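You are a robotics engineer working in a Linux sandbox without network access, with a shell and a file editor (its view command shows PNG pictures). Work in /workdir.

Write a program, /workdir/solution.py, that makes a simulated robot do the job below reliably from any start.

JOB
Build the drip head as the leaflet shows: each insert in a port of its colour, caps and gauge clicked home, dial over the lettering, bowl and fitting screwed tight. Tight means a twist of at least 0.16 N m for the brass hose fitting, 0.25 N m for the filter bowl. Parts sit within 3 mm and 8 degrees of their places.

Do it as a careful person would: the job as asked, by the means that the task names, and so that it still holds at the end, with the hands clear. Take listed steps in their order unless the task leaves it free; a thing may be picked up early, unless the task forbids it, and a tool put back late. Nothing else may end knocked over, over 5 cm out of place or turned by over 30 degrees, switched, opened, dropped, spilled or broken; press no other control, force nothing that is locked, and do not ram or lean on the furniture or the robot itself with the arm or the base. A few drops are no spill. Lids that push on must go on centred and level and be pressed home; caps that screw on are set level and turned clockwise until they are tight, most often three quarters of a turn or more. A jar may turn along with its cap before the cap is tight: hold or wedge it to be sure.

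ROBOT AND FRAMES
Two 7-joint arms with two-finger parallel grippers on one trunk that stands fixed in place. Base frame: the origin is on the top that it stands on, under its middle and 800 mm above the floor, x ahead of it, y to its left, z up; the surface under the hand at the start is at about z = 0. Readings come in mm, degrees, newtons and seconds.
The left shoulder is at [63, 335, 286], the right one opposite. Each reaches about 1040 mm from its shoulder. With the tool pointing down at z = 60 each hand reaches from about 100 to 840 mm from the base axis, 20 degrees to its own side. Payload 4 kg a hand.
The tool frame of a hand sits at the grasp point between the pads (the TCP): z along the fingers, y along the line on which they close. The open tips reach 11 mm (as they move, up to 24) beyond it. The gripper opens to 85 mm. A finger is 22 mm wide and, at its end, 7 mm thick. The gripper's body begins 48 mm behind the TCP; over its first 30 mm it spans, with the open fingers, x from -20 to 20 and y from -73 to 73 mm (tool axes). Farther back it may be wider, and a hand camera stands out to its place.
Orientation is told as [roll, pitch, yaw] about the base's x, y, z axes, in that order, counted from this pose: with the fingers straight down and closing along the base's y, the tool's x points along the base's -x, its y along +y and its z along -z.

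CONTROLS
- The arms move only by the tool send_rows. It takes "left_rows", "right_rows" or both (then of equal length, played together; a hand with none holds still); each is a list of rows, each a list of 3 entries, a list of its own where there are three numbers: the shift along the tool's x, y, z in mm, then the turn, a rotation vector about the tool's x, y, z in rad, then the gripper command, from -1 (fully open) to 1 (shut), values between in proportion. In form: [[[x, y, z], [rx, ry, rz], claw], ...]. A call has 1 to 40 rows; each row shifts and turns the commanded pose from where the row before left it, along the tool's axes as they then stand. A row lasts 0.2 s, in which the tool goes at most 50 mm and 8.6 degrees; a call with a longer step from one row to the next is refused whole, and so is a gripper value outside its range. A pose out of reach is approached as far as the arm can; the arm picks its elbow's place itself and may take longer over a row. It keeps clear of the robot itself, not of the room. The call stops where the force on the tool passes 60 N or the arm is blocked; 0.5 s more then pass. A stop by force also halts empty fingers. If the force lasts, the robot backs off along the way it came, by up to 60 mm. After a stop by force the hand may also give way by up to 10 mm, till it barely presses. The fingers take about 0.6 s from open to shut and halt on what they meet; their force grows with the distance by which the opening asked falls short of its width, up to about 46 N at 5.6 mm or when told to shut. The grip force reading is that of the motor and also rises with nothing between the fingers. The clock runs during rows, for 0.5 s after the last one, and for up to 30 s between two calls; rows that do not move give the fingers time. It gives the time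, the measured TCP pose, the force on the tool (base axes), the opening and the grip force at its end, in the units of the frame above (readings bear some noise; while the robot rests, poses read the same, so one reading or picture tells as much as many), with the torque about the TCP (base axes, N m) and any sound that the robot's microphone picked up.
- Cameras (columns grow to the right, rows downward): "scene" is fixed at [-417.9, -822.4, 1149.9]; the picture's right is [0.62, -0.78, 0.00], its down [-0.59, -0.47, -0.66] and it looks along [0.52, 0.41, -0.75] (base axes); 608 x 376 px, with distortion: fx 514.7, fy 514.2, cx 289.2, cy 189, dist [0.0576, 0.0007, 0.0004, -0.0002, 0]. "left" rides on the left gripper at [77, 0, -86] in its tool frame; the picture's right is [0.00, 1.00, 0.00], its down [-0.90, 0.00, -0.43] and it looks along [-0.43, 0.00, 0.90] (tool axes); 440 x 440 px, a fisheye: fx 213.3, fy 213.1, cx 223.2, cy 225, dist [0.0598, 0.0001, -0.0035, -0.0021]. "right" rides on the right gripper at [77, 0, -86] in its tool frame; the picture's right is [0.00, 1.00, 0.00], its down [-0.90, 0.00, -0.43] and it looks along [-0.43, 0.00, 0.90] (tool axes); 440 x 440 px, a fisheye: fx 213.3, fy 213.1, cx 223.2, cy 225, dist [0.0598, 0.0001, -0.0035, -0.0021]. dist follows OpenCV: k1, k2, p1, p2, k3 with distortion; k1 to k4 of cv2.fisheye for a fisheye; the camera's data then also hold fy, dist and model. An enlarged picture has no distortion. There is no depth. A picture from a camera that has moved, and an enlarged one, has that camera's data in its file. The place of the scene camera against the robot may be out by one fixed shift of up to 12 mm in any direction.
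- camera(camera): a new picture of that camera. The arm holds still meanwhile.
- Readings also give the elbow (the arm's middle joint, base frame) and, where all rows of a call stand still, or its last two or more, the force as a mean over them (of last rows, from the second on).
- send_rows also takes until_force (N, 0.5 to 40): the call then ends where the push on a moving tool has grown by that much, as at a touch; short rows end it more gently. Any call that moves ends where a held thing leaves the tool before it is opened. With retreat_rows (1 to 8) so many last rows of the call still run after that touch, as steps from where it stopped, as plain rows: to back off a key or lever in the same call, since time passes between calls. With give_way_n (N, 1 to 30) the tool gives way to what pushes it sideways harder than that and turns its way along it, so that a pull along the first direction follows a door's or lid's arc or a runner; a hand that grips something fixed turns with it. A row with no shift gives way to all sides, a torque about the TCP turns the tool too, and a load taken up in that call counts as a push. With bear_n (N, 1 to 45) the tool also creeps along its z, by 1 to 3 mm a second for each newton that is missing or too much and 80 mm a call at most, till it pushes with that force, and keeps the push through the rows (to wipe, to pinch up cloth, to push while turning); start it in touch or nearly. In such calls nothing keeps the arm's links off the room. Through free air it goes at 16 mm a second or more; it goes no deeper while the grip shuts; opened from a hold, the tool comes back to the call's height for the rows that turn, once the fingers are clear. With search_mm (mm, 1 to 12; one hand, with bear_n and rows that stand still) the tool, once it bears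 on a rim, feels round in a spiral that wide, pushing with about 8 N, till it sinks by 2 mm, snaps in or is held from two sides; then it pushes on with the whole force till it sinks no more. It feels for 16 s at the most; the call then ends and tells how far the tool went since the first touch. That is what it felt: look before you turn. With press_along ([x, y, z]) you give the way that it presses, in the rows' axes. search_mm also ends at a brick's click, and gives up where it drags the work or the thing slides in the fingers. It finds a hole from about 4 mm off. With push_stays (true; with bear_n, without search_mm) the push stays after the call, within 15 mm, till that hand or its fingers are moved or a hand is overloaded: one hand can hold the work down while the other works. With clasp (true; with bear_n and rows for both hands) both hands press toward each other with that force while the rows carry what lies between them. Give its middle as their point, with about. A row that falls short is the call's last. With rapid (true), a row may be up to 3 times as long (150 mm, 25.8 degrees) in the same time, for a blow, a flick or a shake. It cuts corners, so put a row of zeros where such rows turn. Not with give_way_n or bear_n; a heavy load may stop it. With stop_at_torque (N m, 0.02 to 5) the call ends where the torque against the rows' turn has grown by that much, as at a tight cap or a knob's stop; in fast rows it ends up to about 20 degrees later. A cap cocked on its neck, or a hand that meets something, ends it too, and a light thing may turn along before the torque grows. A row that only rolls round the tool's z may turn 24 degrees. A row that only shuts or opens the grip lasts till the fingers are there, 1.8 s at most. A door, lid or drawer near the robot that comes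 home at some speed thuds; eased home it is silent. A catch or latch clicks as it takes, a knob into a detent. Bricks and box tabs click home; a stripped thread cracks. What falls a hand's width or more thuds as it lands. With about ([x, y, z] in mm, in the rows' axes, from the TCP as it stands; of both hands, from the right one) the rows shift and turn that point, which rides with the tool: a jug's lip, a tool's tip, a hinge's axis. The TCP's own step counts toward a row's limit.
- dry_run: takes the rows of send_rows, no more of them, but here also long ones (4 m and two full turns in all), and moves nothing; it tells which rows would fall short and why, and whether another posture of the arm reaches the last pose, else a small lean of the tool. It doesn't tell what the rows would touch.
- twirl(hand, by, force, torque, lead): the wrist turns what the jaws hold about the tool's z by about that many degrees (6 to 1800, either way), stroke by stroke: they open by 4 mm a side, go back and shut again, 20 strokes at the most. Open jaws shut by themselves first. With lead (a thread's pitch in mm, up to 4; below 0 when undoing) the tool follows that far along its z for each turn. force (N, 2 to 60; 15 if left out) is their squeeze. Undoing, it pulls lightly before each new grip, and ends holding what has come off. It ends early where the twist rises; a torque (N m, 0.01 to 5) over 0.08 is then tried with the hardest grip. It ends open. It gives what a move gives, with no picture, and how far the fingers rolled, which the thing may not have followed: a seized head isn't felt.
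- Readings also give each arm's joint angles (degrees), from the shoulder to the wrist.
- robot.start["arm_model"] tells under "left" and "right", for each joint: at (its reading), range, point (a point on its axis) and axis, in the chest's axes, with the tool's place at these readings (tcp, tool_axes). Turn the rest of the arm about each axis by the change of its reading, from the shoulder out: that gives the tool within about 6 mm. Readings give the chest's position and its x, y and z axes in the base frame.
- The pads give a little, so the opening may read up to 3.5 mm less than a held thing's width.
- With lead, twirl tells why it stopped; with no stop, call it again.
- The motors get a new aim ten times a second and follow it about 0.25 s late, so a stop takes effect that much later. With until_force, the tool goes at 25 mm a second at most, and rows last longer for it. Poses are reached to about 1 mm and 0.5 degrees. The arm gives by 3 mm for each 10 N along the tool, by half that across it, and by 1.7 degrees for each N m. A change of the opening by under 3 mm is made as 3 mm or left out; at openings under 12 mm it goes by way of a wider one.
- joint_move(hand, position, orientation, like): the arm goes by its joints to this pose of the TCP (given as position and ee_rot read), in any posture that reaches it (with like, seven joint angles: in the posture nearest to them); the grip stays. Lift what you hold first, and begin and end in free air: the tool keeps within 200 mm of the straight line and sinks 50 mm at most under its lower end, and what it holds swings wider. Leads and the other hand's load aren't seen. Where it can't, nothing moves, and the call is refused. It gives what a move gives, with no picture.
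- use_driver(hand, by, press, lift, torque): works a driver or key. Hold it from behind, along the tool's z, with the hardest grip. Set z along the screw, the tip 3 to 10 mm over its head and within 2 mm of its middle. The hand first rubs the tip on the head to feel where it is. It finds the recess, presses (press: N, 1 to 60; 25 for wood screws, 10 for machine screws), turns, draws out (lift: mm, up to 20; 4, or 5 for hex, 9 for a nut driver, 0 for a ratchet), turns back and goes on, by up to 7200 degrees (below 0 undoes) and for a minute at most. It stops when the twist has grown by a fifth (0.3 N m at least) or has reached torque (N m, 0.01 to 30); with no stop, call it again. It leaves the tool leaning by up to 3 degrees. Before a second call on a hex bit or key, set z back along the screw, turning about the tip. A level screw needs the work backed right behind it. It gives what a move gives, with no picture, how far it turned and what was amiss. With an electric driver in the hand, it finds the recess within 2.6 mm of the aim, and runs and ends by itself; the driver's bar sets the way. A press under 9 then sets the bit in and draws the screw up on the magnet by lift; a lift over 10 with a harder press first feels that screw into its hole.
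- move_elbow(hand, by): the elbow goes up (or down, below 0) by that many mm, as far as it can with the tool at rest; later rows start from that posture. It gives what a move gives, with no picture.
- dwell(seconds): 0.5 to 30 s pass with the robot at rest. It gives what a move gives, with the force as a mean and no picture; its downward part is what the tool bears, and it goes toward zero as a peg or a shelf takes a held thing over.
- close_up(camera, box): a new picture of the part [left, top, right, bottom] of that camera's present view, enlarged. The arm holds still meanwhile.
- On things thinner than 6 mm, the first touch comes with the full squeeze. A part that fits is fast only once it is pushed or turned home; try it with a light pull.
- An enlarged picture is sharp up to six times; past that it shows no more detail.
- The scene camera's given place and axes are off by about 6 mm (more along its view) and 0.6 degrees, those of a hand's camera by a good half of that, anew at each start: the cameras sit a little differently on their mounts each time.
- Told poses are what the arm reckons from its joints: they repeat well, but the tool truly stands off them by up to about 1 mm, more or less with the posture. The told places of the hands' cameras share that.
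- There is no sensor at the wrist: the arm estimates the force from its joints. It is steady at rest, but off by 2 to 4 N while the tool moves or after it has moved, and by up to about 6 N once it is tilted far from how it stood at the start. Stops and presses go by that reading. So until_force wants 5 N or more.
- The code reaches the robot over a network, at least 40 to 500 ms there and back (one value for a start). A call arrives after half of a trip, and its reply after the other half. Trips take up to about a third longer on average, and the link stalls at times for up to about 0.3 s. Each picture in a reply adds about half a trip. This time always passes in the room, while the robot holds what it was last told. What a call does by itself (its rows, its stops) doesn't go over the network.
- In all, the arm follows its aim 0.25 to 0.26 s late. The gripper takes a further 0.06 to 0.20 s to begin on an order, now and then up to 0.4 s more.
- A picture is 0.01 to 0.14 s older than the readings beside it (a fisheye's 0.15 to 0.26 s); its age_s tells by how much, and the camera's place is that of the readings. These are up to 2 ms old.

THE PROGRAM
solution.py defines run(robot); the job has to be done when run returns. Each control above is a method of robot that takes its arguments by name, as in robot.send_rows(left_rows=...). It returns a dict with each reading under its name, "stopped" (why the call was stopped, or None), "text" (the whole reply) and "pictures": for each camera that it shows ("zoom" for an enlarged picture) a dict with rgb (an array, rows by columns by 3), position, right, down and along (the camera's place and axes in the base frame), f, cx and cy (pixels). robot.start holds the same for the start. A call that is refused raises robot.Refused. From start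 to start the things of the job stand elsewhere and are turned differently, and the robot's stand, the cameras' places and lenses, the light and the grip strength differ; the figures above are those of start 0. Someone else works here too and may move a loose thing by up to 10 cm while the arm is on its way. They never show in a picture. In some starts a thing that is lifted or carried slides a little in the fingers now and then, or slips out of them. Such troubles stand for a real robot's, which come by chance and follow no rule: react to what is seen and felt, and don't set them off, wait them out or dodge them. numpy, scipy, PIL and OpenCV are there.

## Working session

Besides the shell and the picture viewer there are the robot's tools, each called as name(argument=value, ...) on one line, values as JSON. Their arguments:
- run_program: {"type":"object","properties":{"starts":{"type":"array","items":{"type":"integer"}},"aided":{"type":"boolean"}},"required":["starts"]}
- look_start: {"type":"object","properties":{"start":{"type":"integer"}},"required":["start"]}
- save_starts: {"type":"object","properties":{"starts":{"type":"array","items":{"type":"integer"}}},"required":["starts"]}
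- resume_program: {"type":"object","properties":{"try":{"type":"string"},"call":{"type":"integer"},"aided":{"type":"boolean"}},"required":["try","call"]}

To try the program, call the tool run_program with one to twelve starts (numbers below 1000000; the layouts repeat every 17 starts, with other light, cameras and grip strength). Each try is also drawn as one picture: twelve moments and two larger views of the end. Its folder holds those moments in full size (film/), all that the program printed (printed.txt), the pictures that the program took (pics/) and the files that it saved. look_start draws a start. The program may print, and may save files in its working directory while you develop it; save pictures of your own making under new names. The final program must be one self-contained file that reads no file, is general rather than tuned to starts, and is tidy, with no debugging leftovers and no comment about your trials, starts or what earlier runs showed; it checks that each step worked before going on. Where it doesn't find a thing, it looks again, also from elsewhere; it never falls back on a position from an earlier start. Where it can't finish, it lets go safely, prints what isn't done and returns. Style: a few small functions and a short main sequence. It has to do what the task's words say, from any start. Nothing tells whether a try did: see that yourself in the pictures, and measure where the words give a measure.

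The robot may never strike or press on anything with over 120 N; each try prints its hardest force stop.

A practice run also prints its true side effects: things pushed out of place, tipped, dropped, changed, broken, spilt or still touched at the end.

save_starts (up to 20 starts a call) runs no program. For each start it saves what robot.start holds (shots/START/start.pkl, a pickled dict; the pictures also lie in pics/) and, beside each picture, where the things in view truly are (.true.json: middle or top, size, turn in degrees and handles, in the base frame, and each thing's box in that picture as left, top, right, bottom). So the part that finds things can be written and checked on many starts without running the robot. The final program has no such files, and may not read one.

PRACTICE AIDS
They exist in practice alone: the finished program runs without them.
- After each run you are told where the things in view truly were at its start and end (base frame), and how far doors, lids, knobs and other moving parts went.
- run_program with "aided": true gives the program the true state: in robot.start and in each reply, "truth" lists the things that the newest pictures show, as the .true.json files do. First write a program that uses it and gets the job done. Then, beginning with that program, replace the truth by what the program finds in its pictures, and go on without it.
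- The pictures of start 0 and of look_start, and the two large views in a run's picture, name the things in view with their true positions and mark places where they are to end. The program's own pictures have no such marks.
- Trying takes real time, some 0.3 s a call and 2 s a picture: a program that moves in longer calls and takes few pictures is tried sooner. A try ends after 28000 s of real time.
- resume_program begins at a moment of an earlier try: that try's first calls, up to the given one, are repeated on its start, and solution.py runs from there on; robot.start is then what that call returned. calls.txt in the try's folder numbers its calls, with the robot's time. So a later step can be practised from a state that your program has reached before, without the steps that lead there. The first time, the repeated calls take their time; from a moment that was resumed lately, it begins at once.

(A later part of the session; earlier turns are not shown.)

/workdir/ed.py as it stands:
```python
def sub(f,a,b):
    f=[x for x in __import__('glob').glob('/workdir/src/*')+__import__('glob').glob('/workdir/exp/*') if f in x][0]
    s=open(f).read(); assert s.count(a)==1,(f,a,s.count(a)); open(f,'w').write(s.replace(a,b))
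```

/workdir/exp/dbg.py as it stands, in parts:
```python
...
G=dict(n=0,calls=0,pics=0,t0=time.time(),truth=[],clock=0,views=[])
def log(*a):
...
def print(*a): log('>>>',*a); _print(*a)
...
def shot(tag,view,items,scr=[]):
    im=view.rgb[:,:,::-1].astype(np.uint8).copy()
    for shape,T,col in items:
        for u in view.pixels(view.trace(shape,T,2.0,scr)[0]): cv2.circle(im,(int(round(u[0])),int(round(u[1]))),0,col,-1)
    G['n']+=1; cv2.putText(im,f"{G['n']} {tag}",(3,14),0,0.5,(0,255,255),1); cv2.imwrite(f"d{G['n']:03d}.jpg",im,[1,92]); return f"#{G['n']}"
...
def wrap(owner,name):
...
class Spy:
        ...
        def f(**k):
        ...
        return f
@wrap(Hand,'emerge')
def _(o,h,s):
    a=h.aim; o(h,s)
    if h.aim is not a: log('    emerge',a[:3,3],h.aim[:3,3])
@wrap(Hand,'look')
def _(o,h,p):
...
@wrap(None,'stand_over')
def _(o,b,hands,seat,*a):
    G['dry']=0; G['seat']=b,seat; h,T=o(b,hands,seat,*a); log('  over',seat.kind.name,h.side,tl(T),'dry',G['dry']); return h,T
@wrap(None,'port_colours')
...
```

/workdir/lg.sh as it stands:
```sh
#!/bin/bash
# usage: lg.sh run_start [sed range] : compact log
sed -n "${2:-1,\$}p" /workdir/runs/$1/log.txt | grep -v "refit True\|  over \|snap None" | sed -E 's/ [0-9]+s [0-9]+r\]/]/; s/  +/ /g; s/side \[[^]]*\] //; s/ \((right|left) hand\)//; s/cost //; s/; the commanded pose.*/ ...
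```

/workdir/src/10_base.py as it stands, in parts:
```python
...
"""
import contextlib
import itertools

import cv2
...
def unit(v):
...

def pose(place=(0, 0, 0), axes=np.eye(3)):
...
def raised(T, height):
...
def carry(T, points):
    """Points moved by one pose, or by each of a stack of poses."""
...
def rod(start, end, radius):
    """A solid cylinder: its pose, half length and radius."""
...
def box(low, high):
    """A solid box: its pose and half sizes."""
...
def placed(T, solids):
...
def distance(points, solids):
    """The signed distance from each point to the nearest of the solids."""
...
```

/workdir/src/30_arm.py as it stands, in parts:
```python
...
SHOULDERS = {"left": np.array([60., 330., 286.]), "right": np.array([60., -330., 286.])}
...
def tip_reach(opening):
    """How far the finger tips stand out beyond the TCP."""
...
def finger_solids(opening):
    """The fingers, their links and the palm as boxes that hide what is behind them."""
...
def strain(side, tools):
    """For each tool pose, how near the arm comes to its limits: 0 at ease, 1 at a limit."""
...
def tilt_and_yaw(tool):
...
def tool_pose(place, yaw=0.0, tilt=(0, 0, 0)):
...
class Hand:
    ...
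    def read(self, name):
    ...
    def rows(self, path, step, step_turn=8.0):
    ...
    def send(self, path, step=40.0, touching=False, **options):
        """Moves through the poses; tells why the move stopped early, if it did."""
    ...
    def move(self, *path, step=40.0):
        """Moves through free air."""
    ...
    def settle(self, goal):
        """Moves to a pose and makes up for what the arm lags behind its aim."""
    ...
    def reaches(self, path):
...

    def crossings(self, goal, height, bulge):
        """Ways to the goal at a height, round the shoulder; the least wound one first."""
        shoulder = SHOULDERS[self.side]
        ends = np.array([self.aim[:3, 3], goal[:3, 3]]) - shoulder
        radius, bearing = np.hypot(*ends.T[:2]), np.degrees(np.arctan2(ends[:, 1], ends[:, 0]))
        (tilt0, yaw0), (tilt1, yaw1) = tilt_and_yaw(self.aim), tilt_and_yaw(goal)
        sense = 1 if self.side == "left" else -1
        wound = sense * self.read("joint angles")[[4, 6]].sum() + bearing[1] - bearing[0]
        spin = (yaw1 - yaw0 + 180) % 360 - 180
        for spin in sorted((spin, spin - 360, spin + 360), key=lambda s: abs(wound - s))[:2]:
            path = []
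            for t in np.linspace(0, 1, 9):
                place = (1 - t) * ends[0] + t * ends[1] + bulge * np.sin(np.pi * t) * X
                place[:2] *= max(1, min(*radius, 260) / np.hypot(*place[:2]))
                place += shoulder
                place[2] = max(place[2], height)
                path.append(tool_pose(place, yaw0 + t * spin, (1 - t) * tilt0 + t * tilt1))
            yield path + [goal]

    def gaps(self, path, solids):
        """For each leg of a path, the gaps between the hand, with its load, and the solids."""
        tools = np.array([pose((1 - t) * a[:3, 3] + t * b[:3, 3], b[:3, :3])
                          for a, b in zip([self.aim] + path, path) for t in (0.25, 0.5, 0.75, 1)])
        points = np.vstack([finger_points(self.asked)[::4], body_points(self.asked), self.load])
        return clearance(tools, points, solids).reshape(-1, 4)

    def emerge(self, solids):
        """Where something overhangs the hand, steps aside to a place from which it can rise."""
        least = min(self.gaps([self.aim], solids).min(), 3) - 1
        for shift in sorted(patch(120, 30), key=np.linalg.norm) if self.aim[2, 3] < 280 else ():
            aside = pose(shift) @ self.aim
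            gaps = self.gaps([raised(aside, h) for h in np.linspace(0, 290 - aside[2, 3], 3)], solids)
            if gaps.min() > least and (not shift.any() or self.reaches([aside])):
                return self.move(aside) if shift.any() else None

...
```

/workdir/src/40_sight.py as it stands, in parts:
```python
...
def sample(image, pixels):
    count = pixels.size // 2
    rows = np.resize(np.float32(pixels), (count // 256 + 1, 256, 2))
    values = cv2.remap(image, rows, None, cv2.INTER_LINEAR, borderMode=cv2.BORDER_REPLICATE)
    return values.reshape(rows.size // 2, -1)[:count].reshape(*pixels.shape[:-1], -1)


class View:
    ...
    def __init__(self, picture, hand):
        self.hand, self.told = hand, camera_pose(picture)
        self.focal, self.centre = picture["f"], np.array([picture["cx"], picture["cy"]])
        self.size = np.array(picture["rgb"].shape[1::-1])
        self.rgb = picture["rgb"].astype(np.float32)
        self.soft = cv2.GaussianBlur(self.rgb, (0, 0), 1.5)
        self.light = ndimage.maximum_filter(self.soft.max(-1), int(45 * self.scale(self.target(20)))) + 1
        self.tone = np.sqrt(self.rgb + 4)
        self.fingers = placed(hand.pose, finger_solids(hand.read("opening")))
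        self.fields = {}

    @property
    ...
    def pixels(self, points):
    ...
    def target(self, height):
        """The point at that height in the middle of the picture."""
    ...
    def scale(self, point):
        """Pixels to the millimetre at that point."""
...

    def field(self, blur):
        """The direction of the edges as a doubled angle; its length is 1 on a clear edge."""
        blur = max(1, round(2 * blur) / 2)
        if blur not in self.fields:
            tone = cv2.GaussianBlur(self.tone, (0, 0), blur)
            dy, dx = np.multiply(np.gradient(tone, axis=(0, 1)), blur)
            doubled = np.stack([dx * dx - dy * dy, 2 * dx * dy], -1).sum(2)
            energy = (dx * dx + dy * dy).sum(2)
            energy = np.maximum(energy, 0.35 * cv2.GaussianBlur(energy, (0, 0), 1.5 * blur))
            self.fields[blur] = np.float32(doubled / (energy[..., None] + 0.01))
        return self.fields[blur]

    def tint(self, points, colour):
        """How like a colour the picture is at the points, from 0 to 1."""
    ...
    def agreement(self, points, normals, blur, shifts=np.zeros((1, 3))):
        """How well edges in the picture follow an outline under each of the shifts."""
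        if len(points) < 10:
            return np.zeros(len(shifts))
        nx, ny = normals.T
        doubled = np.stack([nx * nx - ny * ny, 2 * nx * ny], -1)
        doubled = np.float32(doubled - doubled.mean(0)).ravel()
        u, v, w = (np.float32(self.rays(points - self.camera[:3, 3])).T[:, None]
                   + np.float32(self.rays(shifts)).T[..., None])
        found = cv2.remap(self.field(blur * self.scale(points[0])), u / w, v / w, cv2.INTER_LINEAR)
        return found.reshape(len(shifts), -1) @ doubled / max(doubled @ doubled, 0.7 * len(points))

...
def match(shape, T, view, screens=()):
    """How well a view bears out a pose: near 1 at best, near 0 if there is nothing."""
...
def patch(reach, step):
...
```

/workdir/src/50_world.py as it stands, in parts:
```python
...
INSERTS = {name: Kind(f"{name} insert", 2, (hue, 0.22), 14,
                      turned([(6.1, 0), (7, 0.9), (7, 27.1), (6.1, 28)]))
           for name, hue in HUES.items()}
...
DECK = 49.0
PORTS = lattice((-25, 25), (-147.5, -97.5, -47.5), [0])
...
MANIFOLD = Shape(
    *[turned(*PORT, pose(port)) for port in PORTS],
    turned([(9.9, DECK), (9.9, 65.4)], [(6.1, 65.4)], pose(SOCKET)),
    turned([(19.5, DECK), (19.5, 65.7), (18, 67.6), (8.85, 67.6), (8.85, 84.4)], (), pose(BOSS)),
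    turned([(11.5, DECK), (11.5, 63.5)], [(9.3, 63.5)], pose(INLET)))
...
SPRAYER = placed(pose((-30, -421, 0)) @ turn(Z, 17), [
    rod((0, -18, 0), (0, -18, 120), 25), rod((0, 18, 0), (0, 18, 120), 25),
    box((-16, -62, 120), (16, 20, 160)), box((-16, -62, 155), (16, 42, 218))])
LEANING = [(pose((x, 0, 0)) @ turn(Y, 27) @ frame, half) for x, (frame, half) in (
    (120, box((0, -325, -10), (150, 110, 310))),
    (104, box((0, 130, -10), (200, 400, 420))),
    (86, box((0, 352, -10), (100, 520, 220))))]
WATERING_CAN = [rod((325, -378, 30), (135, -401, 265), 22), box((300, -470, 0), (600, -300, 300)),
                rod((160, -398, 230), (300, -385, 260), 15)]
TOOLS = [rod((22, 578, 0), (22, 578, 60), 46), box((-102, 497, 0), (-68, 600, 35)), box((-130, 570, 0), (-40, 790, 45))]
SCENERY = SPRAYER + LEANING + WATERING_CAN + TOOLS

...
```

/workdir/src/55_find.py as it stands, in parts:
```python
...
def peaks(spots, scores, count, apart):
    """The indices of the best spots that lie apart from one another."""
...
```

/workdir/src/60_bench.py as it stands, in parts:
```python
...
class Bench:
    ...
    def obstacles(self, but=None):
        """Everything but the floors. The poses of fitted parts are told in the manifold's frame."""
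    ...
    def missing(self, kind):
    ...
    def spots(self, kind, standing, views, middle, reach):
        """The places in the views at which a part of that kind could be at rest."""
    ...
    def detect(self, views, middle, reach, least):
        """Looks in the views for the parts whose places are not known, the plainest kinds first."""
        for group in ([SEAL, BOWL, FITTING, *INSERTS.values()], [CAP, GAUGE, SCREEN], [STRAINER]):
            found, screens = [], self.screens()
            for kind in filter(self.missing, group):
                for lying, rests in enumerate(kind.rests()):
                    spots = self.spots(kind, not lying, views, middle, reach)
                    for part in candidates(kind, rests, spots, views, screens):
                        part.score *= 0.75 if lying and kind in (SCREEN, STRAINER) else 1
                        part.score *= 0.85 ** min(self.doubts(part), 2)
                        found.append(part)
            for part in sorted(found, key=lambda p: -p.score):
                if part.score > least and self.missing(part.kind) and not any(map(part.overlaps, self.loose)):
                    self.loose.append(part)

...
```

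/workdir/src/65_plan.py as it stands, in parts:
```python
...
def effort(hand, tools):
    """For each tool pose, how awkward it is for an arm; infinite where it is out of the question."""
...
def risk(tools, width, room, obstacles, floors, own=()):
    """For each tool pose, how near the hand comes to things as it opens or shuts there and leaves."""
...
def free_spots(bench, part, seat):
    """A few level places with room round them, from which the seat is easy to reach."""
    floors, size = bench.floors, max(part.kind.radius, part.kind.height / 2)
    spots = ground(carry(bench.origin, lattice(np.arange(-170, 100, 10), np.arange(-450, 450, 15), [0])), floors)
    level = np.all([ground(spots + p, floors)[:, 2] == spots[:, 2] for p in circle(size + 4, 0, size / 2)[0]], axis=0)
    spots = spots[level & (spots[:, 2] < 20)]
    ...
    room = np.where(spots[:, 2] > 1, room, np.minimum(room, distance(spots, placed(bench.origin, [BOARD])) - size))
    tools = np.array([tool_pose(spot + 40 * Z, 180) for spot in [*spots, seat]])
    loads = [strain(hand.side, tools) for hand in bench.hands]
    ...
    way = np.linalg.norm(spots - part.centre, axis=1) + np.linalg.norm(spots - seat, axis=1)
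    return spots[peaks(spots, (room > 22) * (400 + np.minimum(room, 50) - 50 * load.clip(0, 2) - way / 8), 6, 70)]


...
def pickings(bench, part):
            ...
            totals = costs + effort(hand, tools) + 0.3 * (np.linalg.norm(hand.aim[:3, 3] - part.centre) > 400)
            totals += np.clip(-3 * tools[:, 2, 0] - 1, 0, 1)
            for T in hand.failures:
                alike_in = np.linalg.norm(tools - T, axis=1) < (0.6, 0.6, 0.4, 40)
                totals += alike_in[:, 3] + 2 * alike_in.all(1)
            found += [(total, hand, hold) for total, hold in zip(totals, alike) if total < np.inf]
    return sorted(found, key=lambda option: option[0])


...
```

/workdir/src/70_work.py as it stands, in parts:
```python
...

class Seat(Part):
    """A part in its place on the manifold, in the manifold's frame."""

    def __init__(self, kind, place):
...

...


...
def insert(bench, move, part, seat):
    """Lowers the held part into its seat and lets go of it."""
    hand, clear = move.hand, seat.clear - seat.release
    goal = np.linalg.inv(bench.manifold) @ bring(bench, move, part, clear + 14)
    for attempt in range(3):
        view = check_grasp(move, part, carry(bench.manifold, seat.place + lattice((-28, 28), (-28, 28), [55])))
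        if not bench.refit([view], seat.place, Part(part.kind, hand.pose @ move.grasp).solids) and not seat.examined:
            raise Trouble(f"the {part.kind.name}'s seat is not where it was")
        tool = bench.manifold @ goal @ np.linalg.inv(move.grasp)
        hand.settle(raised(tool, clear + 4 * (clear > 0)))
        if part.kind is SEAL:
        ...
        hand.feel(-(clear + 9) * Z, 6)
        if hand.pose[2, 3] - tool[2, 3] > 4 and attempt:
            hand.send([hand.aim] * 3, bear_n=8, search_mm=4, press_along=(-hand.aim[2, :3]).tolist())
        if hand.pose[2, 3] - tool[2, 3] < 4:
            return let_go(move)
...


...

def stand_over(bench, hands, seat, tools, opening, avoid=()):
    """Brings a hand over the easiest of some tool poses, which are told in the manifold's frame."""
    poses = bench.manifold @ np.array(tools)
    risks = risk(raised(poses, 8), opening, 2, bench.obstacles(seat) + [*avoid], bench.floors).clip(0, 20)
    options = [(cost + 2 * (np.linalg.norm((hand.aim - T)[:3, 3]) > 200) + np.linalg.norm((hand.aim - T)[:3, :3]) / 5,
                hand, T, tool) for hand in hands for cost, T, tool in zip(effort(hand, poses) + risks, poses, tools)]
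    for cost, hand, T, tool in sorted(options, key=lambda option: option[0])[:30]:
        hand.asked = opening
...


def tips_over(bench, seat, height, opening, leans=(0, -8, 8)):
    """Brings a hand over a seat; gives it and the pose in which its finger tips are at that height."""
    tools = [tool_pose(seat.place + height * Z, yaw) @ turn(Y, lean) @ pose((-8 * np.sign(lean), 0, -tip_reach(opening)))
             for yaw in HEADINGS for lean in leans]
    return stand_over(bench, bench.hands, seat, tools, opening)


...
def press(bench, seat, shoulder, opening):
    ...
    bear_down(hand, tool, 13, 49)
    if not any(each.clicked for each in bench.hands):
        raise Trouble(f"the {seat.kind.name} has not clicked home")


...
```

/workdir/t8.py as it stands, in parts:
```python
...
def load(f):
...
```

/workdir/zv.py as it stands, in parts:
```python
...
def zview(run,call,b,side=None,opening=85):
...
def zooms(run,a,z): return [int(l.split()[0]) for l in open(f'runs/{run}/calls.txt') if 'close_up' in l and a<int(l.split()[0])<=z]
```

```bash
cd /workdir && cat > /tmp/e1.py <<'EOF'
from ed import sub
# memory
sub('10_','import contextlib\n','import contextlib\nimport functools\n')
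sub('40_','''    return values.reshape(rows.size // 2, -1)[:count].reshape(*pixels.shape[:-1], -1)''',
'''    return np.float32(values).reshape(rows.size // 2, -1)[:count].reshape(*pixels.shape[:-1], -1)''')
sub('40_','''        self.rgb = picture["rgb"].astype(np.float32)
        self.soft = cv2.GaussianBlur(self.rgb, (0, 0), 1.5)
        self.light = ndimage.maximum_filter(self.soft.max(-1), int(45 * self.scale(self.target(20)))) + 1
        self.tone = np.sqrt(self.rgb + 4)
        self.fingers = placed(hand.pose, finger_solids(hand.read("opening")))
        self.fields = {}
''','''        self.soft = cv2.GaussianBlur(np.uint8(picture["rgb"]), (0, 0), 1.5)
        self.light = ndimage.maximum_filter(self.soft.max(-1), int(45 * self.scale(self.target(20)))).clip(1)
        self.tone = np.sqrt(np.float32(picture["rgb"]) + 4)
        self.fingers = placed(hand.pose, finger_solids(hand.read("opening")))
''')
sub('40_','''    def field(self, blur):
        """The direction of the edges as a doubled angle; its length is 1 on a clear edge."""
        blur = max(1, round(2 * blur) / 2)
        if blur not in self.fields:
            tone = cv2.GaussianBlur(self.tone, (0, 0), blur)
            dy, dx = np.multiply(np.gradient(tone, axis=(0, 1)), blur)
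            doubled = np.stack([dx * dx - dy * dy, 2 * dx * dy], -1).sum(2)
            energy = (dx * dx + dy * dy).sum(2)
            energy = np.maximum(energy, 0.35 * cv2.GaussianBlur(energy, (0, 0), 1.5 * blur))
            self.fields[blur] = np.float32(doubled / (energy[..., None] + 0.01))
        return self.fields[blur]
''','''    @functools.lru_cache(48)
    def field(self, blur):
        """The direction of the edges as a doubled angle; its length is 1 on a clear edge."""
        tone = cv2.GaussianBlur(self.tone, (0, 0), blur)
        dx, dy = (cv2.Sobel(tone, -1, *order, ksize=1, scale=blur / 2) for order in ((1, 0), (0, 1)))
        xx, xy, yy = (np.einsum("ijk,ijk->ij", a, b) for a, b in ((dx, dx), (dx, dy), (dy, dy)))
        energy = np.maximum(xx + yy, 0.35 * cv2.GaussianBlur(xx + yy, (0, 0), 1.5 * blur)) + 0.01
        return np.dstack([(xx - yy) / energy, 2 * xy / energy])
''')
sub('40_','''        found = cv2.remap(self.field(blur * self.scale(points[0])), u / w, v / w, cv2.INTER_LINEAR)
''','''        field = self.field(max(1, round(2 * blur * self.scale(points[0])) / 2))
        found = cv2.remap(field, u / w, v / w, cv2.INTER_LINEAR)
''')
sub('dbg.py',"im=view.rgb[:,:,::-1].astype(np.uint8).copy()","im=np.round(view.tone**2-4)[:,:,::-1].astype(np.uint8).copy()")

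# travel with outlets at both ends
sub('30_','''    def crossings(self, goal, height, bulge):
        """Ways to the goal at a height, round the shoulder; the least wound one first."""
        shoulder = SHOULDERS[self.side]
        ends = np.array([self.aim[:3, 3], goal[:3, 3]]) - shoulder
        radius, bearing = np.hypot(*ends.T[:2]), np.degrees(np.arctan2(ends[:, 1], ends[:, 0]))
        (tilt0, yaw0), (tilt1, yaw1) = tilt_and_yaw(self.aim), tilt_and_yaw(goal)
''','''    def crossings(self, start, goal, height, bulge):
        """Ways from one pose to another at a height, round the shoulder; the least wound one first."""
        shoulder = SHOULDERS[self.side]
        ends = np.array([start[:3, 3], goal[:3, 3]]) - shoulder
        radius, bearing = np.hypot(*ends.T[:2]), np.degrees(np.arctan2(ends[:, 1], ends[:, 0]))
        (tilt0, yaw0), (tilt1, yaw1) = tilt_and_yaw(start), tilt_and_yaw(goal)
''')
sub('30_','''            yield path + [goal]
''','''            yield [start, *path, goal]
''')
sub('30_','''for a, b in zip([self.aim] + path, path) for t in''','''for a, b in zip(path, path[1:]) for t in''')
s=open('/workdir/src/30_arm.py').read()
i=s.index('    def emerge(')
s=s[:i]+'''    def outlet(self, tool, solids):
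        """The tool pose or, where something overhangs it, one beside it from which the hand can rise."""
        least, rise = min(self.gaps([tool, tool], solids).min(), 4) - 1, max(290 - tool[2, 3], 0)
        shifts = patch(120, 30)
        asides = np.array([pose(shift) @ tool for shift in shifts])
        costs = np.linalg.norm(shifts, axis=1) * (1 + 2 * strain(self.side, asides) ** 4)
        for aside in asides[np.argsort(costs)]:
            if self.gaps([tool, *(raised(aside, h) for h in (0, rise / 2, rise))], solids).min() > least:
                return aside
        return tool

    def travel(self, goal, solids, then=()):
        """Goes over the obstacles to a pose from which those in `then` are in reach; tells whether it got there."""
        first, last = self.outlet(self.aim, solids), self.outlet(goal, solids)
        start = min(self.gaps([first, first], solids).min(), 2) - 2
        heights = sorted({max(min(self.aim[2, 3], goal[2, 3]), height) for height in (0, 150, 200, 260, 340)})
        for (least, most), height, bulge in itertools.product(((12, np.inf), (5, 12)), heights, (0, 70)):
            for path in self.crossings(first, last, height, bulge):
                up, *across, down, aside = self.gaps(path + [goal], solids).min(1)
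                if (up > start and least < min(across) <= most and min(down, aside) > 0
                        and self.reaches([*path, goal, *then])):
                    self.move(*path, goal)
                    return np.allclose(self.aim, goal, atol=(0.04, 0.04, 0.04, 5))
        return False

    def wariness(self, tools):
        """For each tool pose, how much it is like those in which the hand has had trouble."""
        alike = np.linalg.norm(tools[:, None] - np.reshape(self.failures, (-1, 4, 4)), axis=2) < (0.6, 0.6, 0.4, 40)
        return (alike[..., 3] + 2 * alike.all(-1)).sum(1)
'''
open('/workdir/src/30_arm.py','w').write(s)
sub('65_','''            totals += np.clip(-3 * tools[:, 2, 0] - 1, 0, 1)
            for T in hand.failures:
                alike_in = np.linalg.norm(tools - T, axis=1) < (0.6, 0.6, 0.4, 40)
                totals += alike_in[:, 3] + 2 * alike_in.all(1)
''','''            totals += np.clip(-3 * tools[:, 2, 0] - 1, 0, 1) + hand.wariness(tools)
''')
sub('dbg.py','''@wrap(Hand,'emerge')
def _(o,h,s):
    a=h.aim; o(h,s)
    if h.aim is not a: log('    emerge',a[:3,3],h.aim[:3,3])
''','''@wrap(Hand,'outlet')
def _(o,h,T,s):
    r=o(h,T,s)
    if not np.allclose(r,T) and G.get('out')!=T.tobytes(): G['out']=T.tobytes(); log('    outlet',T[:3,3],(r-T)[:2,3])
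    return r
''')
sub('65_','''    tools = np.array([tool_pose(spot + 40 * Z, 180) for spot in [*spots, seat]])''',
'''    headroom = np.min([distance(spots + height * Z, bench.obstacles(part)) for height in (180, 260)], axis=0)
    tools = np.array([tool_pose(spot + 40 * Z, 180) for spot in [*spots, seat]])''')
sub('65_','''    return spots[peaks(spots, (room > 22) * (400 + np.minimum(room, 50) - 50 * load.clip(0, 2) - way / 8), 6, 70)]''',
'''    merits = 400 + np.minimum(room, 50) + np.minimum(headroom, 110) - 50 * load.clip(0, 2) - way / 8
    return spots[peaks(spots, (room > 22) * merits, 6, 70)]''')

# scenery
sub('50_','''SCENERY = SPRAYER + LEANING + WATERING_CAN + TOOLS''','''BEHIND = [rod((135, 642, 0), (135, 642, 200), 75), box((190, 500, 0), (600, 900, 200)),
          box((260, -300, 0), (600, 500, 350))]
SCENERY = SPRAYER + LEANING + WATERING_CAN + TOOLS + BEHIND''')

# insert by feel
sub('70_','''    """Lowers the held part into its seat and lets go of it."""''','''    """Lowers the held part into its seat and lets go; where it meets the rim, it is tried a little aside."""''')
sub('70_','''    for attempt in range(3):
        view = check_grasp''','''    for along, across in FEELS:
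        view = check_grasp''')
sub('70_','''        tool = bench.manifold @ goal @ np.linalg.inv(move.grasp)
        hand.settle(''','''        sight = unit((bench.manifold @ goal - view.camera)[:3, 3] * (1, 1, 0))
        tool = pose(along * sight + across * np.cross(Z, sight)) @ bench.manifold @ goal @ np.linalg.inv(move.grasp)
        hand.settle(''')
sub('70_','''        if hand.pose[2, 3] - tool[2, 3] > 4 and attempt:
            hand.send([hand.aim] * 3, bear_n=8, search_mm=4, press_along=(-hand.aim[2, :3]).tolist())
''','')
sub('70_','''

class Seat(Part):''','''# Where a part is tried in its seat: along the line of sight, which pictures tell least well, and across.
FEELS = [(0, 0), (-1.7, 0), (1.7, 0), (0, 0), (-3.4, 0), (3.4, 0), (0, -1.5), (0, 1.5),
         (-1.7, -1.5), (1.7, 1.5), (-1.7, 1.5), (1.7, -1.5)]


class Seat(Part):''')

# pressing
sub('70_','''def stand_over(bench, hands, seat, tools, opening, avoid=()):''','''def stand_over(bench, hands, seat, tools, opening, avoid=(), extras=0):''')
sub('70_','''    risks = risk(raised(poses, 8), opening, 2, bench.obstacles(seat) + [*avoid], bench.floors).clip(0, 20)
    options = [(cost + 2 * (np.linalg.norm((hand.aim - T)[:3, 3]) > 200) + np.linalg.norm((hand.aim - T)[:3, :3]) / 5,
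                hand, T, tool) for hand in hands for cost, T, tool in zip(effort(hand, poses) + risks, poses, tools)]
''','''    risks = risk(raised(poses, 8), opening, 2, bench.obstacles(seat) + [*avoid], bench.floors).clip(0, 20) + extras
    options = [(cost + 2 * (np.linalg.norm((hand.aim - T)[:3, 3]) > 200) + np.linalg.norm((hand.aim - T)[:3, :3]) / 5,
                hand, T, tool) for hand in hands
               for cost, T, tool in zip(effort(hand, poses) + hand.wariness(poses) + risks, poses, tools)]
''')
sub('70_','''pose((-8 * np.sign(lean), 0, -tip_reach(opening)))
             for yaw in HEADINGS for lean in leans]
    return stand_over(bench, bench.hands, seat, tools, opening)''','''pose((-11 * np.sign(lean), 0, -tip_reach(opening)))
             for yaw in HEADINGS for lean in leans]
    return stand_over(bench, bench.hands, seat, tools, opening, extras=np.tile(np.abs(leans), len(HEADINGS)) / 3)''')
sub('70_','''    if not any(each.clicked for each in bench.hands):
''','''    if not any(each.clicked for each in bench.hands):
        hand.failures.append(tool)
''')
sub('dbg.py','''def _(o,b,hands,seat,*a):
    G['dry']=0; G['seat']=b,seat; h,T=o(b,hands,seat,*a);''','''def _(o,b,hands,seat,*a,**k):
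    G['dry']=0; G['seat']=b,seat; h,T=o(b,hands,seat,*a,**k);''')
# candidates inside obstacles
sub('60_','''                if part.score > least and self.missing(part.kind) and not any(map(part.overlaps, self.loose)):
''','''                free = distance(part.centre, self.obstacles()) > min(part.kind.radius / 2, 8)
                if part.score > least and self.missing(part.kind) and free and not any(map(part.overlaps, self.loose)):
''')
EOF
python3 /tmp/e1.py && ./mk.sh - && cat offl.py && cat > /tmp/t1.py <<'EOF'
import sys; sys.path.insert(0,'/workdir')
from zv import *
b=load('runs/036_start3/state00.pkl')
zs=zooms('036_start3',0,150)
v=zview('036_start3',zs[8],b)
t=time.time(); f=v.field(2.0); print(time.time()-t,f.dtype,f.shape)
blur=2.0
tone = cv2.GaussianBlur(v.tone, (0, 0), blur)
dy, dx = np.multiply(np.gradient(tone, axis=(0, 1)), blur)
doubled = np.stack([dx * dx - dy * dy, 2 * dx * dy], -1).sum(2)
energy = (dx * dx + dy * dy).sum(2)
energy = np.maximum(energy, 0.35 * cv2.GaussianBlur(energy, (0, 0), 1.5 * blur))
g0=np.float32(doubled / (energy[..., None] + 0.01))
print(abs(g0-f)[12:-12,12:-12].max(), match(MANIFOLD,b.manifold,v), v.tint(carry(b.manifold,PORTS+DECK*Z+16.5*X),INSERTS['red'].colour))
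EOF
python3 /tmp/t1.py
```

```text
import pickle,glob,sys,numpy as np,cv2,types
from montage import montage
def lib():
    g={}
    exec(compile(''.join(open(f).read() for f in sorted(glob.glob('/workdir/src/[1-8]*.py'))),'lib','exec'),g)
    return g
def data(s):
    return pickle.load(open(sorted(glob.glob(f'/workdir/runs/*_start{s}/data.pkl'))[-1],'rb'))
class FakeHand:
    def __init__(s,side): s.side=side; s.mount=np.eye(4)
    def read(s,n): return s.opening
def views(d,View):
    H={s:FakeHand(s) for s in ('left','right')}; out=[]
    for v in d['views']:
        h=H[v['side']]; h.pose=v['pose']; h.opening=v['opening']
        w=View(v['pic'],h); w.tag=v['tag']; w.tool=v['pose']; w.truth=v['truth']; out.append(w)
    return H,out
def draw(view,items,scale=1,img=None):
    im=cv2.resize(view.rgb[:,:,::-1].astype(np.uint8),None,fx=scale,fy=scale,interpolation=cv2.INTER_CUBIC) if img is None else img
    for shape,T,col in items:
        p,n=view.trace(shape,T,2.0/scale,[])
        for u in view.pixels(p): cv2.circle(im,(int(round((u[0]+.5)*scale-.5)),int(round((u[1]+.5)*scale-.5))),0,col,-1)
    return im
def calibrated(s,View):
    d=data(s); H,V=views(d,View)
    if 'mounts' in d: m,M=d['mounts'],d['M']
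    else: m,M=pickle.load(open('/workdir/calib.pkl','rb'))[s]
    for k in H: H[k].mount=m[k]
    return d,H,[v for v in V if v.tag=='survey'],M
_lib=lib
def lib():
    g=_lib(); g['KINDS']=[g[k] for k in 'SEAL STRAINER SCREEN FITTING BOWL CAP GAUGE'.split()]+list(g['INSERTS'].values()); return g
0.006123781204223633 float32 (440, 440, 2)
2.6538968e-05 0.8522782 [0. 1. 0. 0. 0. 1.]
```

run_program(starts=[5,6,7,8,10,11,12,13], aided=true)

```text
start 5: the program ran to its end; ended at 2587 s after 1164 calls; force stops 0; side effects: none; picture: runs/037_start5/film.png
truly, at the start (base frame, mm): red flow insert middle [134.0, -617.0, 14.0], turned -71.0 degrees; green flow insert middle [388.0, -427.0, 27.0], turned 130.0 degrees; blue flow insert middle [278.0, -601.0, 27.0], turned 155.0 degrees; blue flow insert middle [301.0, -457.0, 27.0], turned -89.0 degrees; red flow insert middle [175.0, -648.0, 14.0], turned 69.0 degrees; green flow insert middle [293.0, -549.0, 27.0], turned 76.0 degrees; inlet strainer middle [245.0, -53.0, 27.0], turned 76.0 degrees; orange seal middle [298.0, 45.0, 24.0], turned -90.0 degrees; filter screen middle [172.0, -16.0, 25.0], turned 63.0 degrees; barbed cap middle [216.0, -556.0, 27.0], turned 79.0 degrees; barbed cap middle [205.0, -343.0, 37.0], turned -90.0 degrees; barbed cap middle [108.0, -558.0, 14.0], turned 84.0 degrees; barbed cap middle [366.0, -539.0, 27.0], turned 132.0 degrees; barbed cap middle [164.0, -568.0, 14.0], turned -40.0 degrees; barbed cap middle [344.0, -622.0, 15.0], turned -160.0 degrees; brass hose fitting middle [121.0, 64.0, 17.0], turned 159.0 degrees
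truly, at the end (base frame, mm): red flow insert middle [323.0, -304.0, 63.0], turned 124.0 degrees; green flow insert middle [323.0, -354.0, 63.0], turned -19.0 degrees; blue flow insert middle [273.0, -304.0, 63.0], turned 80.0 degrees; blue flow insert middle [323.0, -404.0, 63.0], turned -1.0 degrees; red flow insert middle [273.0, -354.0, 63.0], turned -97.0 degrees; green flow insert middle [273.0, -404.0, 63.0], turned 14.0 degrees; inlet strainer middle [297.0, -110.0, 63.0], turned 61.0 degrees; orange seal middle [297.0, -180.0, 52.0], turned -81.0 degrees; filter screen middle [297.0, -180.0, 92.0], turned -27.0 degrees; barbed cap middle [323.0, -354.0, 73.0], turned 104.0 degrees; barbed cap middle [273.0, -304.0, 73.0], turned 0.0 degrees; barbed cap middle [323.0, -304.0, 73.0], turned 62.0 degrees; barbed cap middle [273.0, -404.0, 73.0], turned -115.0 degrees; barbed cap middle [323.0, -404.0, 73.0], turned -93.0 degrees; barbed cap middle [273.0, -354.0, 73.0], turned 168.0 degrees; brass hose fitting middle [297.0, -110.0, 78.0], turned -88.0 degrees
Trying again: the gauge is not where it was seen.
Trying again: neither hand gets at the gauge.
Trying again: the gauge is not where it was seen.

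start 6: the program ran to its end; ended at 1975 s after 1008 calls; force stops 0; side effects: none; picture: runs/037_start6/film.png
truly, at the start (base frame, mm): red flow insert middle [113.0, -687.0, 14.0], turned -126.0 degrees; green flow insert middle [292.0, -631.0, 27.0], turned 41.0 degrees; blue flow insert middle [312.0, -559.0, 27.0], turned -171.0 degrees; blue flow insert middle [220.0, -700.0, 27.0], turned -48.0 degrees; red flow insert middle [192.0, -634.0, 27.0], turned 110.0 degrees; green flow insert middle [261.0, -579.0, 27.0], turned 130.0 degrees; inlet strainer middle [101.0, -75.0, 8.0], turned 68.0 degrees; orange seal middle [298.0, -55.0, 24.0], turned -90.0 degrees; filter screen middle [236.0, 48.0, 25.0], turned -160.0 degrees; barbed cap middle [205.0, -385.0, 37.0], turned -90.0 degrees; barbed cap middle [353.0, -724.0, 14.0], turned -75.0 degrees; barbed cap middle [339.0, -637.0, 27.0], turned -2.0 degrees; barbed cap middle [269.0, -693.0, 27.0], turned 28.0 degrees; barbed cap middle [368.0, -759.0, 14.0], turned -164.0 degrees; barbed cap middle [179.0, -753.0, 14.0], turned -148.0 degrees; brass hose fitting middle [152.0, 11.0, 17.0], turned 130.0 degrees
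truly, at the end (base frame, mm): green flow insert middle [324.0, -458.0, 63.0], turned -34.0 degrees; blue flow insert middle [324.0, -508.0, 63.0], turned 82.0 degrees; blue flow insert middle [274.0, -407.0, 63.0], turned 147.0 degrees; red flow insert middle [324.0, -408.0, 63.0], turned -83.0 degrees; green flow insert middle [273.0, -507.0, 63.0], turned -17.0 degrees; inlet strainer middle [299.0, -214.0, 63.0], turned 144.0 degrees; orange seal middle [299.0, -283.0, 52.0], turned 59.0 degrees; filter screen middle [299.0, -284.0, 92.0], turned -144.0 degrees; barbed cap middle [274.0, -407.0, 73.0], turned -75.0 degrees; barbed cap middle [324.0, -407.0, 73.0], turned -57.0 degrees; barbed cap middle [274.0, -457.0, 73.0], turned 33.0 degrees; barbed cap middle [324.0, -507.0, 73.0], turned -161.0 degrees; barbed cap middle [324.0, -457.0, 73.0], turned 76.0 degrees; barbed cap middle [274.0, -507.0, 73.0], turned 90.0 degrees; brass hose fitting middle [299.0, -213.0, 78.0], turned -155.0 degrees; filter bowl middle [299.0, -283.0, 93.0], turned 106.0 degrees
Trying again: the fitting is not where it was seen.
Trying again: the right arm was stopped: stopped in row 6 (right hand): the held thing left the tool; the commanded pose is now the measured one.
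Trying again: the right arm was stopped: stopped in row 13 (right hand): the held thing left the tool; the commanded pose is now the measured one.

start 7: the program ran to its end; ended at 1045 s after 570 calls; force stops 0; side effects: none; picture: runs/037_start7/film.png
truly, at the start (base frame, mm): red flow insert middle [358.0, -353.0, 14.0], turned -83.0 degrees; green flow insert middle [373.0, -207.0, 27.0], turned -169.0 degrees; blue flow insert middle [178.0, -344.0, 14.0], turned -147.0 degrees; blue flow insert middle [359.0, -326.0, 14.0], turned -95.0 degrees; red flow insert middle [217.0, -207.0, 27.0], turned -48.0 degrees; green flow insert middle [364.0, -170.0, 27.0], turned 37.0 degrees; inlet strainer middle [256.0, 259.0, 27.0], turned 33.0 degrees; orange seal middle [298.0, 345.0, 24.0], turned -90.0 degrees; filter screen middle [151.0, 259.0, 25.0], turned -36.0 degrees; barbed cap middle [205.0, 15.0, 37.0], turned -90.0 degrees; barbed cap middle [207.0, 151.0, 27.0], turned -24.0 degrees; barbed cap middle [308.0, -217.0, 27.0], turned -12.0 degrees; barbed cap middle [248.0, -261.0, 27.0], turned 11.0 degrees; barbed cap middle [130.0, -254.0, 14.0], turned -163.0 degrees; barbed cap middle [387.0, -251.0, 27.0], turned -23.0 degrees; brass hose fitting middle [147.0, 430.0, 17.0], turned 150.0 degrees
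truly, at the end (base frame, mm): red flow insert middle [358.0, -353.0, 14.0], turned -83.0 degrees; green flow insert middle [373.0, -207.0, 27.0], turned -169.0 degrees; blue flow insert middle [178.0, -344.0, 14.0], turned -147.0 degrees; blue flow insert middle [359.0, -326.0, 14.0], turned -95.0 degrees; red flow insert middle [217.0, -207.0, 27.0], turned -48.0 degrees; green flow insert middle [364.0, -170.0, 27.0], turned 37.0 degrees; inlet strainer middle [298.0, 187.0, 63.0], turned 33.0 degrees; orange seal middle [298.0, 117.0, 52.0], turned 120.0 degrees; filter screen middle [298.0, 117.0, 92.0], turned -81.0 degrees; barbed cap middle [205.0, 15.0, 37.0], turned -90.0 degrees; barbed cap middle [209.0, 153.0, 27.0], turned 66.0 degrees; barbed cap middle [309.0, -215.0, 27.0], turned 74.0 degrees; barbed cap middle [247.0, -259.0, 27.0], turned 97.0 degrees; barbed cap middle [130.0, -254.0, 14.0], turned -163.0 degrees; barbed cap middle [389.0, -248.0, 27.0], turned 64.0 degrees; brass hose fitting middle [298.0, 187.0, 78.0], turned 106.0 degrees
Not done: the bowl could not be fitted.

start 8: the program ran to its end; ended at 1893 s after 875 calls; force stops 0; side effects: none; picture: runs/037_start8/film.png
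truly, at the start (base frame, mm): red flow insert middle [362.0, -494.0, 27.0], turned -155.0 degrees; green flow insert middle [270.0, -577.0, 27.0], turned -8.0 degrees; blue flow insert middle [246.0, -473.0, 27.0], turned 78.0 degrees; blue flow insert middle [224.0, -536.0, 27.0], turned 69.0 degrees; red flow insert middle [377.0, -650.0, 14.0], turned 154.0 degrees; green flow insert middle [295.0, -481.0, 27.0], turned 162.0 degrees; inlet strainer middle [119.0, 21.0, 14.0], turned 69.0 degrees; orange seal middle [298.0, 45.0, 24.0], turned -90.0 degrees; filter screen middle [120.0, -22.0, 25.0], turned 149.0 degrees; barbed cap middle [213.0, -113.0, 27.0], turned 151.0 degrees; barbed cap middle [127.0, -573.0, 14.0], turned -126.0 degrees; barbed cap middle [295.0, -519.0, 27.0], turned 164.0 degrees; barbed cap middle [133.0, -635.0, 14.0], turned 139.0 degrees; barbed cap middle [153.0, -519.0, 14.0], turned 173.0 degrees; barbed cap middle [370.0, -602.0, 27.0], turned -138.0 degrees; brass hose fitting middle [207.0, 78.0, 30.0], turned 152.0 degrees
truly, at the end (base frame, mm): red flow insert middle [273.0, -358.0, 63.0], turned 84.0 degrees; green flow insert middle [274.0, -408.0, 63.0], turned -98.0 degrees; blue flow insert middle [324.0, -408.0, 63.0], turned 134.0 degrees; blue flow insert middle [273.0, -308.0, 63.0], turned 83.0 degrees; red flow insert middle [324.0, -307.0, 63.0], turned 115.0 degrees; green flow insert middle [323.0, -358.0, 63.0], turned -151.0 degrees; inlet strainer middle [298.0, -113.0, 63.0], turned -64.0 degrees; orange seal middle [298.0, -184.0, 52.0], turned -29.0 degrees; filter screen middle [298.0, -183.0, 92.0], turned 44.0 degrees; barbed cap middle [323.0, -358.0, 73.0], turned -161.0 degrees; barbed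 cap middle [324.0, -408.0, 73.0], turned -58.0 degrees; barbed cap middle [273.0, -358.0, 73.0], turned -102.0 degrees; barbed cap middle [274.0, -408.0, 73.0], turned -132.0 degrees; barbed cap middle [273.0, -308.0, 73.0], turned -95.0 degrees; barbed cap middle [323.0, -308.0, 73.0], turned 116.0 degrees; brass hose fitting middle [298.0, -114.0, 78.0], turned 35.0 degrees
Trying again: the cap is not where it was seen.

start 10: the program ran to its end; ended at 1686 s after 811 calls; force stops 0; side effects: none; picture: runs/037_start10/film.png
truly, at the start (base frame, mm): red flow insert middle [374.0, -765.0, 14.0], turned 177.0 degrees; green flow insert middle [278.0, -593.0, 27.0], turned -124.0 degrees; blue flow insert middle [153.0, -665.0, 7.0], turned 83.0 degrees; blue flow insert middle [240.0, -638.0, 27.0], turned 163.0 degrees; red flow insert middle [190.0, -767.0, 14.0], turned -167.0 degrees; green flow insert middle [174.0, -730.0, 14.0], turned 126.0 degrees; inlet strainer middle [209.0, -96.0, 27.0], turned -109.0 degrees; orange seal middle [298.0, -55.0, 24.0], turned -90.0 degrees; filter screen middle [314.0, -138.0, 38.0], turned 157.0 degrees; barbed cap middle [218.0, -326.0, 27.0], turned -85.0 degrees; barbed cap middle [205.0, -443.0, 37.0], turned -90.0 degrees; barbed cap middle [137.0, -619.0, 14.0], turned 159.0 degrees; barbed cap middle [103.0, -669.0, 14.0], turned -177.0 degrees; barbed cap middle [268.0, -700.0, 27.0], turned -155.0 degrees; barbed cap middle [329.0, -584.0, 27.0], turned 56.0 degrees; brass hose fitting middle [135.0, -13.0, 17.0], turned -38.0 degrees
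truly, at the end (base frame, mm): inlet strainer middle [298.0, -213.0, 63.0], turned -139.0 degrees; orange seal middle [298.0, -284.0, 52.0], turned 114.0 degrees; filter screen middle [298.0, -283.0, 92.0], turned -137.0 degrees; barbed cap middle [323.0, -407.0, 73.0], turned 50.0 degrees; barbed cap middle [273.0, -507.0, 73.0], turned 165.0 degrees; barbed cap middle [323.0, -507.0, 73.0], turned -47.0 degrees; barbed cap middle [273.0, -407.0, 73.0], turned -19.0 degrees; barbed cap middle [323.0, -457.0, 73.0], turned 72.0 degrees; barbed cap middle [273.0, -457.0, 73.0], turned -92.0 degrees; brass hose fitting middle [298.0, -213.0, 78.0], turned -38.0 degrees; filter bowl middle [298.0, -283.0, 93.0], turned -46.0 degrees; pressure gauge middle [298.0, -359.0, 84.0], turned -91.0 degrees; grow bag rim middle [129.0, 736.0, 193.0]; small spray bottle trigger middle [280.0, -814.0, 180.0], turned to -0.0 degrees (shut 0.0, open 20.0); small spray bottle middle [270.0, -785.0, 112.0], turned 110.0 degrees; open grow bag middle [129.0, 736.0, 77.0], turned -90.0 degrees
truly, parts that move: small spray bottle trigger turns from 0 (shut) to 20 (open) degrees: -0 at the start, -0 to -0 on the way, -0 at the end

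start 11: the program ran to its end; ended at 2324 s after 1541 calls; force stops 0; side effects: none; picture: runs/037_start11/film.png
truly, at the start (base frame, mm): red flow insert middle [369.0, -393.0, 14.0], turned 24.0 degrees; green flow insert middle [335.0, -317.0, 27.0], turned -153.0 degrees; blue flow insert middle [151.0, -268.0, 14.0], turned 11.0 degrees; blue flow insert middle [249.0, -331.0, 27.0], turned -20.0 degrees; red flow insert middle [381.0, -252.0, 27.0], turned -127.0 degrees; green flow insert middle [386.0, -202.0, 27.0], turned -146.0 degrees; inlet strainer middle [249.0, 282.0, 27.0], turned 98.0 degrees; orange seal middle [298.0, 295.0, 24.0], turned -90.0 degrees; filter screen middle [145.0, 185.0, 25.0], turned -43.0 degrees; barbed cap middle [205.0, -35.0, 37.0], turned -90.0 degrees; barbed cap middle [217.0, 172.0, 27.0], turned -163.0 degrees; barbed cap middle [263.0, -227.0, 27.0], turned -98.0 degrees; barbed cap middle [194.0, -409.0, 14.0], turned -13.0 degrees; barbed cap middle [254.0, -274.0, 27.0], turned -23.0 degrees; barbed cap middle [155.0, -330.0, 14.0], turned 82.0 degrees; brass hose fitting middle [220.0, 326.0, 30.0], turned 44.0 degrees
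truly, at the end (base frame, mm): red flow insert middle [273.0, -106.0, 63.0], turned 40.0 degrees; green flow insert middle [274.0, -156.0, 63.0], turned -93.0 degrees; blue flow insert middle [273.0, -56.0, 63.0], turned 148.0 degrees; blue flow insert middle [324.0, -156.0, 63.0], turned -89.0 degrees; red flow insert middle [322.0, -56.0, 63.0], turned 114.0 degrees; green flow insert middle [323.0, -106.0, 63.0], turned -86.0 degrees; inlet strainer middle [295.0, 138.0, 63.0], turned -123.0 degrees; orange seal middle [296.0, 68.0, 52.0], turned 24.0 degrees; filter screen middle [295.0, 68.0, 92.0], turned 64.0 degrees; barbed cap middle [273.0, -106.0, 73.0], turned 1.0 degrees; barbed cap middle [323.0, -105.0, 73.0], turned 5.0 degrees; barbed cap middle [324.0, -155.0, 73.0], turned -70.0 degrees; barbed cap middle [274.0, -156.0, 73.0], turned 159.0 degrees; barbed cap middle [323.0, -55.0, 73.0], turned 117.0 degrees; barbed cap middle [273.0, -56.0, 73.0], turned -179.0 degrees; brass hose fitting middle [295.0, 138.0, 78.0], turned 25.0 degrees
Trying again: the seal has not gone home.
Trying again: the seal has not gone home.
Trying again: the left arm cannot bring the cap where it has to go.

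start 12: the program ran to its end; ended at 2692 s after 1207 calls; force stops 0; side effects: none; picture: runs/037_start12/film.png
truly, at the start (base frame, mm): red flow insert middle [246.0, -555.0, 27.0], turned -147.0 degrees; green flow insert middle [135.0, -495.0, 14.0], turned 127.0 degrees; blue flow insert middle [402.0, -449.0, 27.0], turned -20.0 degrees; blue flow insert middle [253.0, -459.0, 27.0], turned 101.0 degrees; red flow insert middle [252.0, -598.0, 27.0], turned -163.0 degrees; green flow insert middle [283.0, -489.0, 27.0], turned -172.0 degrees; inlet strainer middle [210.0, -163.0, 27.0], turned -46.0 degrees; orange seal middle [298.0, 45.0, 24.0], turned -90.0 degrees; filter screen middle [160.0, -31.0, 25.0], turned -153.0 degrees; barbed cap middle [153.0, -608.0, 14.0], turned -170.0 degrees; barbed cap middle [205.0, -343.0, 37.0], turned -90.0 degrees; barbed cap middle [198.0, -530.0, 27.0], turned -61.0 degrees; barbed cap middle [343.0, -563.0, 27.0], turned -120.0 degrees; barbed cap middle [444.0, -666.0, 14.0], turned 132.0 degrees; barbed cap middle [296.0, -640.0, 14.0], turned 53.0 degrees; brass hose fitting middle [132.0, 78.0, 17.0], turned 130.0 degrees
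truly, at the end (base frame, mm): red flow insert middle [323.0, -308.0, 63.0], turned 107.0 degrees; green flow insert middle [274.0, -407.0, 63.0], turned 171.0 degrees; blue flow insert middle [274.0, -308.0, 63.0], turned 147.0 degrees; blue flow insert middle [323.0, -408.0, 63.0], turned 164.0 degrees; red flow insert middle [273.0, -358.0, 63.0], turned 167.0 degrees; green flow insert middle [324.0, -358.0, 63.0], turned -126.0 degrees; inlet strainer middle [298.0, -114.0, 63.0], turned -135.0 degrees; orange seal middle [298.0, -184.0, 52.0], turned -166.0 degrees; filter screen middle [298.0, -183.0, 92.0], turned 165.0 degrees; barbed cap middle [273.0, -308.0, 73.0], turned 3.0 degrees; barbed cap middle [324.0, -408.0, 73.0], turned -120.0 degrees; barbed cap middle [273.0, -358.0, 73.0], turned 34.0 degrees; barbed cap middle [323.0, -358.0, 73.0], turned 33.0 degrees; barbed cap middle [274.0, -408.0, 73.0], turned -51.0 degrees; barbed cap middle [323.0, -308.0, 73.0], turned -78.0 degrees; brass hose fitting middle [298.0, -114.0, 78.0], turned 30.0 degrees
Trying again: the cap is not where it was seen.
Trying again: neither hand gets at the cap.
Trying again: neither hand gets at the gauge.
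Trying again: neither hand gets at the gauge.
Trying again: neither hand gets at the gauge.
Trying again: neither hand gets at the gauge.
Trying again: neither hand gets at the gauge.
Trying again: neither hand gets at the gauge.
Trying again: neither hand gets at the gauge.
Trying again: neither hand gets at the gauge.
Trying again: neither hand gets at the gauge.
Trying again: neither hand gets at the gauge.
Trying again: neither hand gets at the gauge.
Trying again: neither hand gets at the gauge.
Trying again: neither hand gets at the gauge.
Trying again: neither hand gets at the gauge.
Not done: the gauge could not be fitted.

start 13: the program ran to its end; ended at 1629 s after 775 calls; force stops 0; side effects: none; picture: runs/037_start13/film.png
truly, at the start (base frame, mm): red flow insert middle [337.0, -387.0, 27.0], turned 60.0 degrees; green flow insert middle [158.0, -466.0, 14.0], turned 94.0 degrees; blue flow insert middle [328.0, -516.0, 14.0], turned -33.0 degrees; blue flow insert middle [380.0, -376.0, 27.0], turned -35.0 degrees; red flow insert middle [332.0, -557.0, 14.0], turned -169.0 degrees; green flow insert middle [192.0, -531.0, 14.0], turned 178.0 degrees; inlet strainer middle [176.0, 36.0, 14.0], turned 85.0 degrees; orange seal middle [298.0, 145.0, 24.0], turned -90.0 degrees; filter screen middle [300.0, 52.0, 38.0], turned -100.0 degrees; barbed cap middle [205.0, -412.0, 27.0], turned -23.0 degrees; barbed cap middle [111.0, -465.0, 14.0], turned -80.0 degrees; barbed cap middle [390.0, -332.0, 27.0], turned -35.0 degrees; barbed cap middle [267.0, -469.0, 27.0], turned 93.0 degrees; barbed cap middle [248.0, -375.0, 27.0], turned 80.0 degrees; barbed cap middle [377.0, -546.0, 14.0], turned 0.0 degrees; brass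 hose fitting middle [128.0, 259.0, 17.0], turned -67.0 degrees
truly, at the end (base frame, mm): red flow insert middle [274.0, -257.0, 63.0], turned -168.0 degrees; green flow insert middle [324.0, -257.0, 63.0], turned -83.0 degrees; blue flow insert middle [274.0, -207.0, 63.0], turned -49.0 degrees; blue flow insert middle [324.0, -307.0, 63.0], turned 116.0 degrees; red flow insert middle [323.0, -207.0, 63.0], turned -153.0 degrees; green flow insert middle [273.0, -307.0, 63.0], turned -108.0 degrees; inlet strainer middle [299.0, -13.0, 63.0], turned 26.0 degrees; orange seal middle [299.0, -83.0, 52.0], turned 167.0 degrees; filter screen middle [299.0, -83.0, 92.0], turned 77.0 degrees; barbed cap middle [324.0, -307.0, 73.0], turned 168.0 degrees; barbed cap middle [274.0, -307.0, 73.0], turned -90.0 degrees; barbed cap middle [324.0, -207.0, 73.0], turned -15.0 degrees; barbed cap middle [274.0, -207.0, 73.0], turned 111.0 degrees; barbed cap middle [324.0, -257.0, 73.0], turned 72.0 degrees; barbed cap middle [274.0, -257.0, 73.0], turned 131.0 degrees; brass hose fitting middle [299.0, -13.0, 78.0], turned 152.0 degrees
```

```bash
cd /workdir; tail -40 /tmp/load.txt | awk 'NR%5==0' | tr '\n' ';'; echo; n=$(grep -n "DONE 4" runs/037_start7/log.txt | cut -d: -f1); ./lg.sh 037_start7 "$n,$((n+48))p" 150 | head -60
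```

```text
04:42 0.52 2138;04:52 0.31 1299;05:02 0.28 975;05:12 0.03 359;04:15:51 0.44 10.0 328276 python3.13 9.7 320800 python3.13 9.7 294948 python3.13 ;04:35:51 0.27  5.3 299056 python3.13 5.1 313112 python3.13 4.8 328276 python3.13 ;04:55:51 0.42  6.7 315860 python3.13 5.0 278508 python3.13 4.5 280980 python3.13 ;05:15:51 0.03  0.4 0 kdamond.0 0.3 15236 python3.13 0.2 13680 process_api ;sed: -e expression #1, char 8: extra characters after command
```

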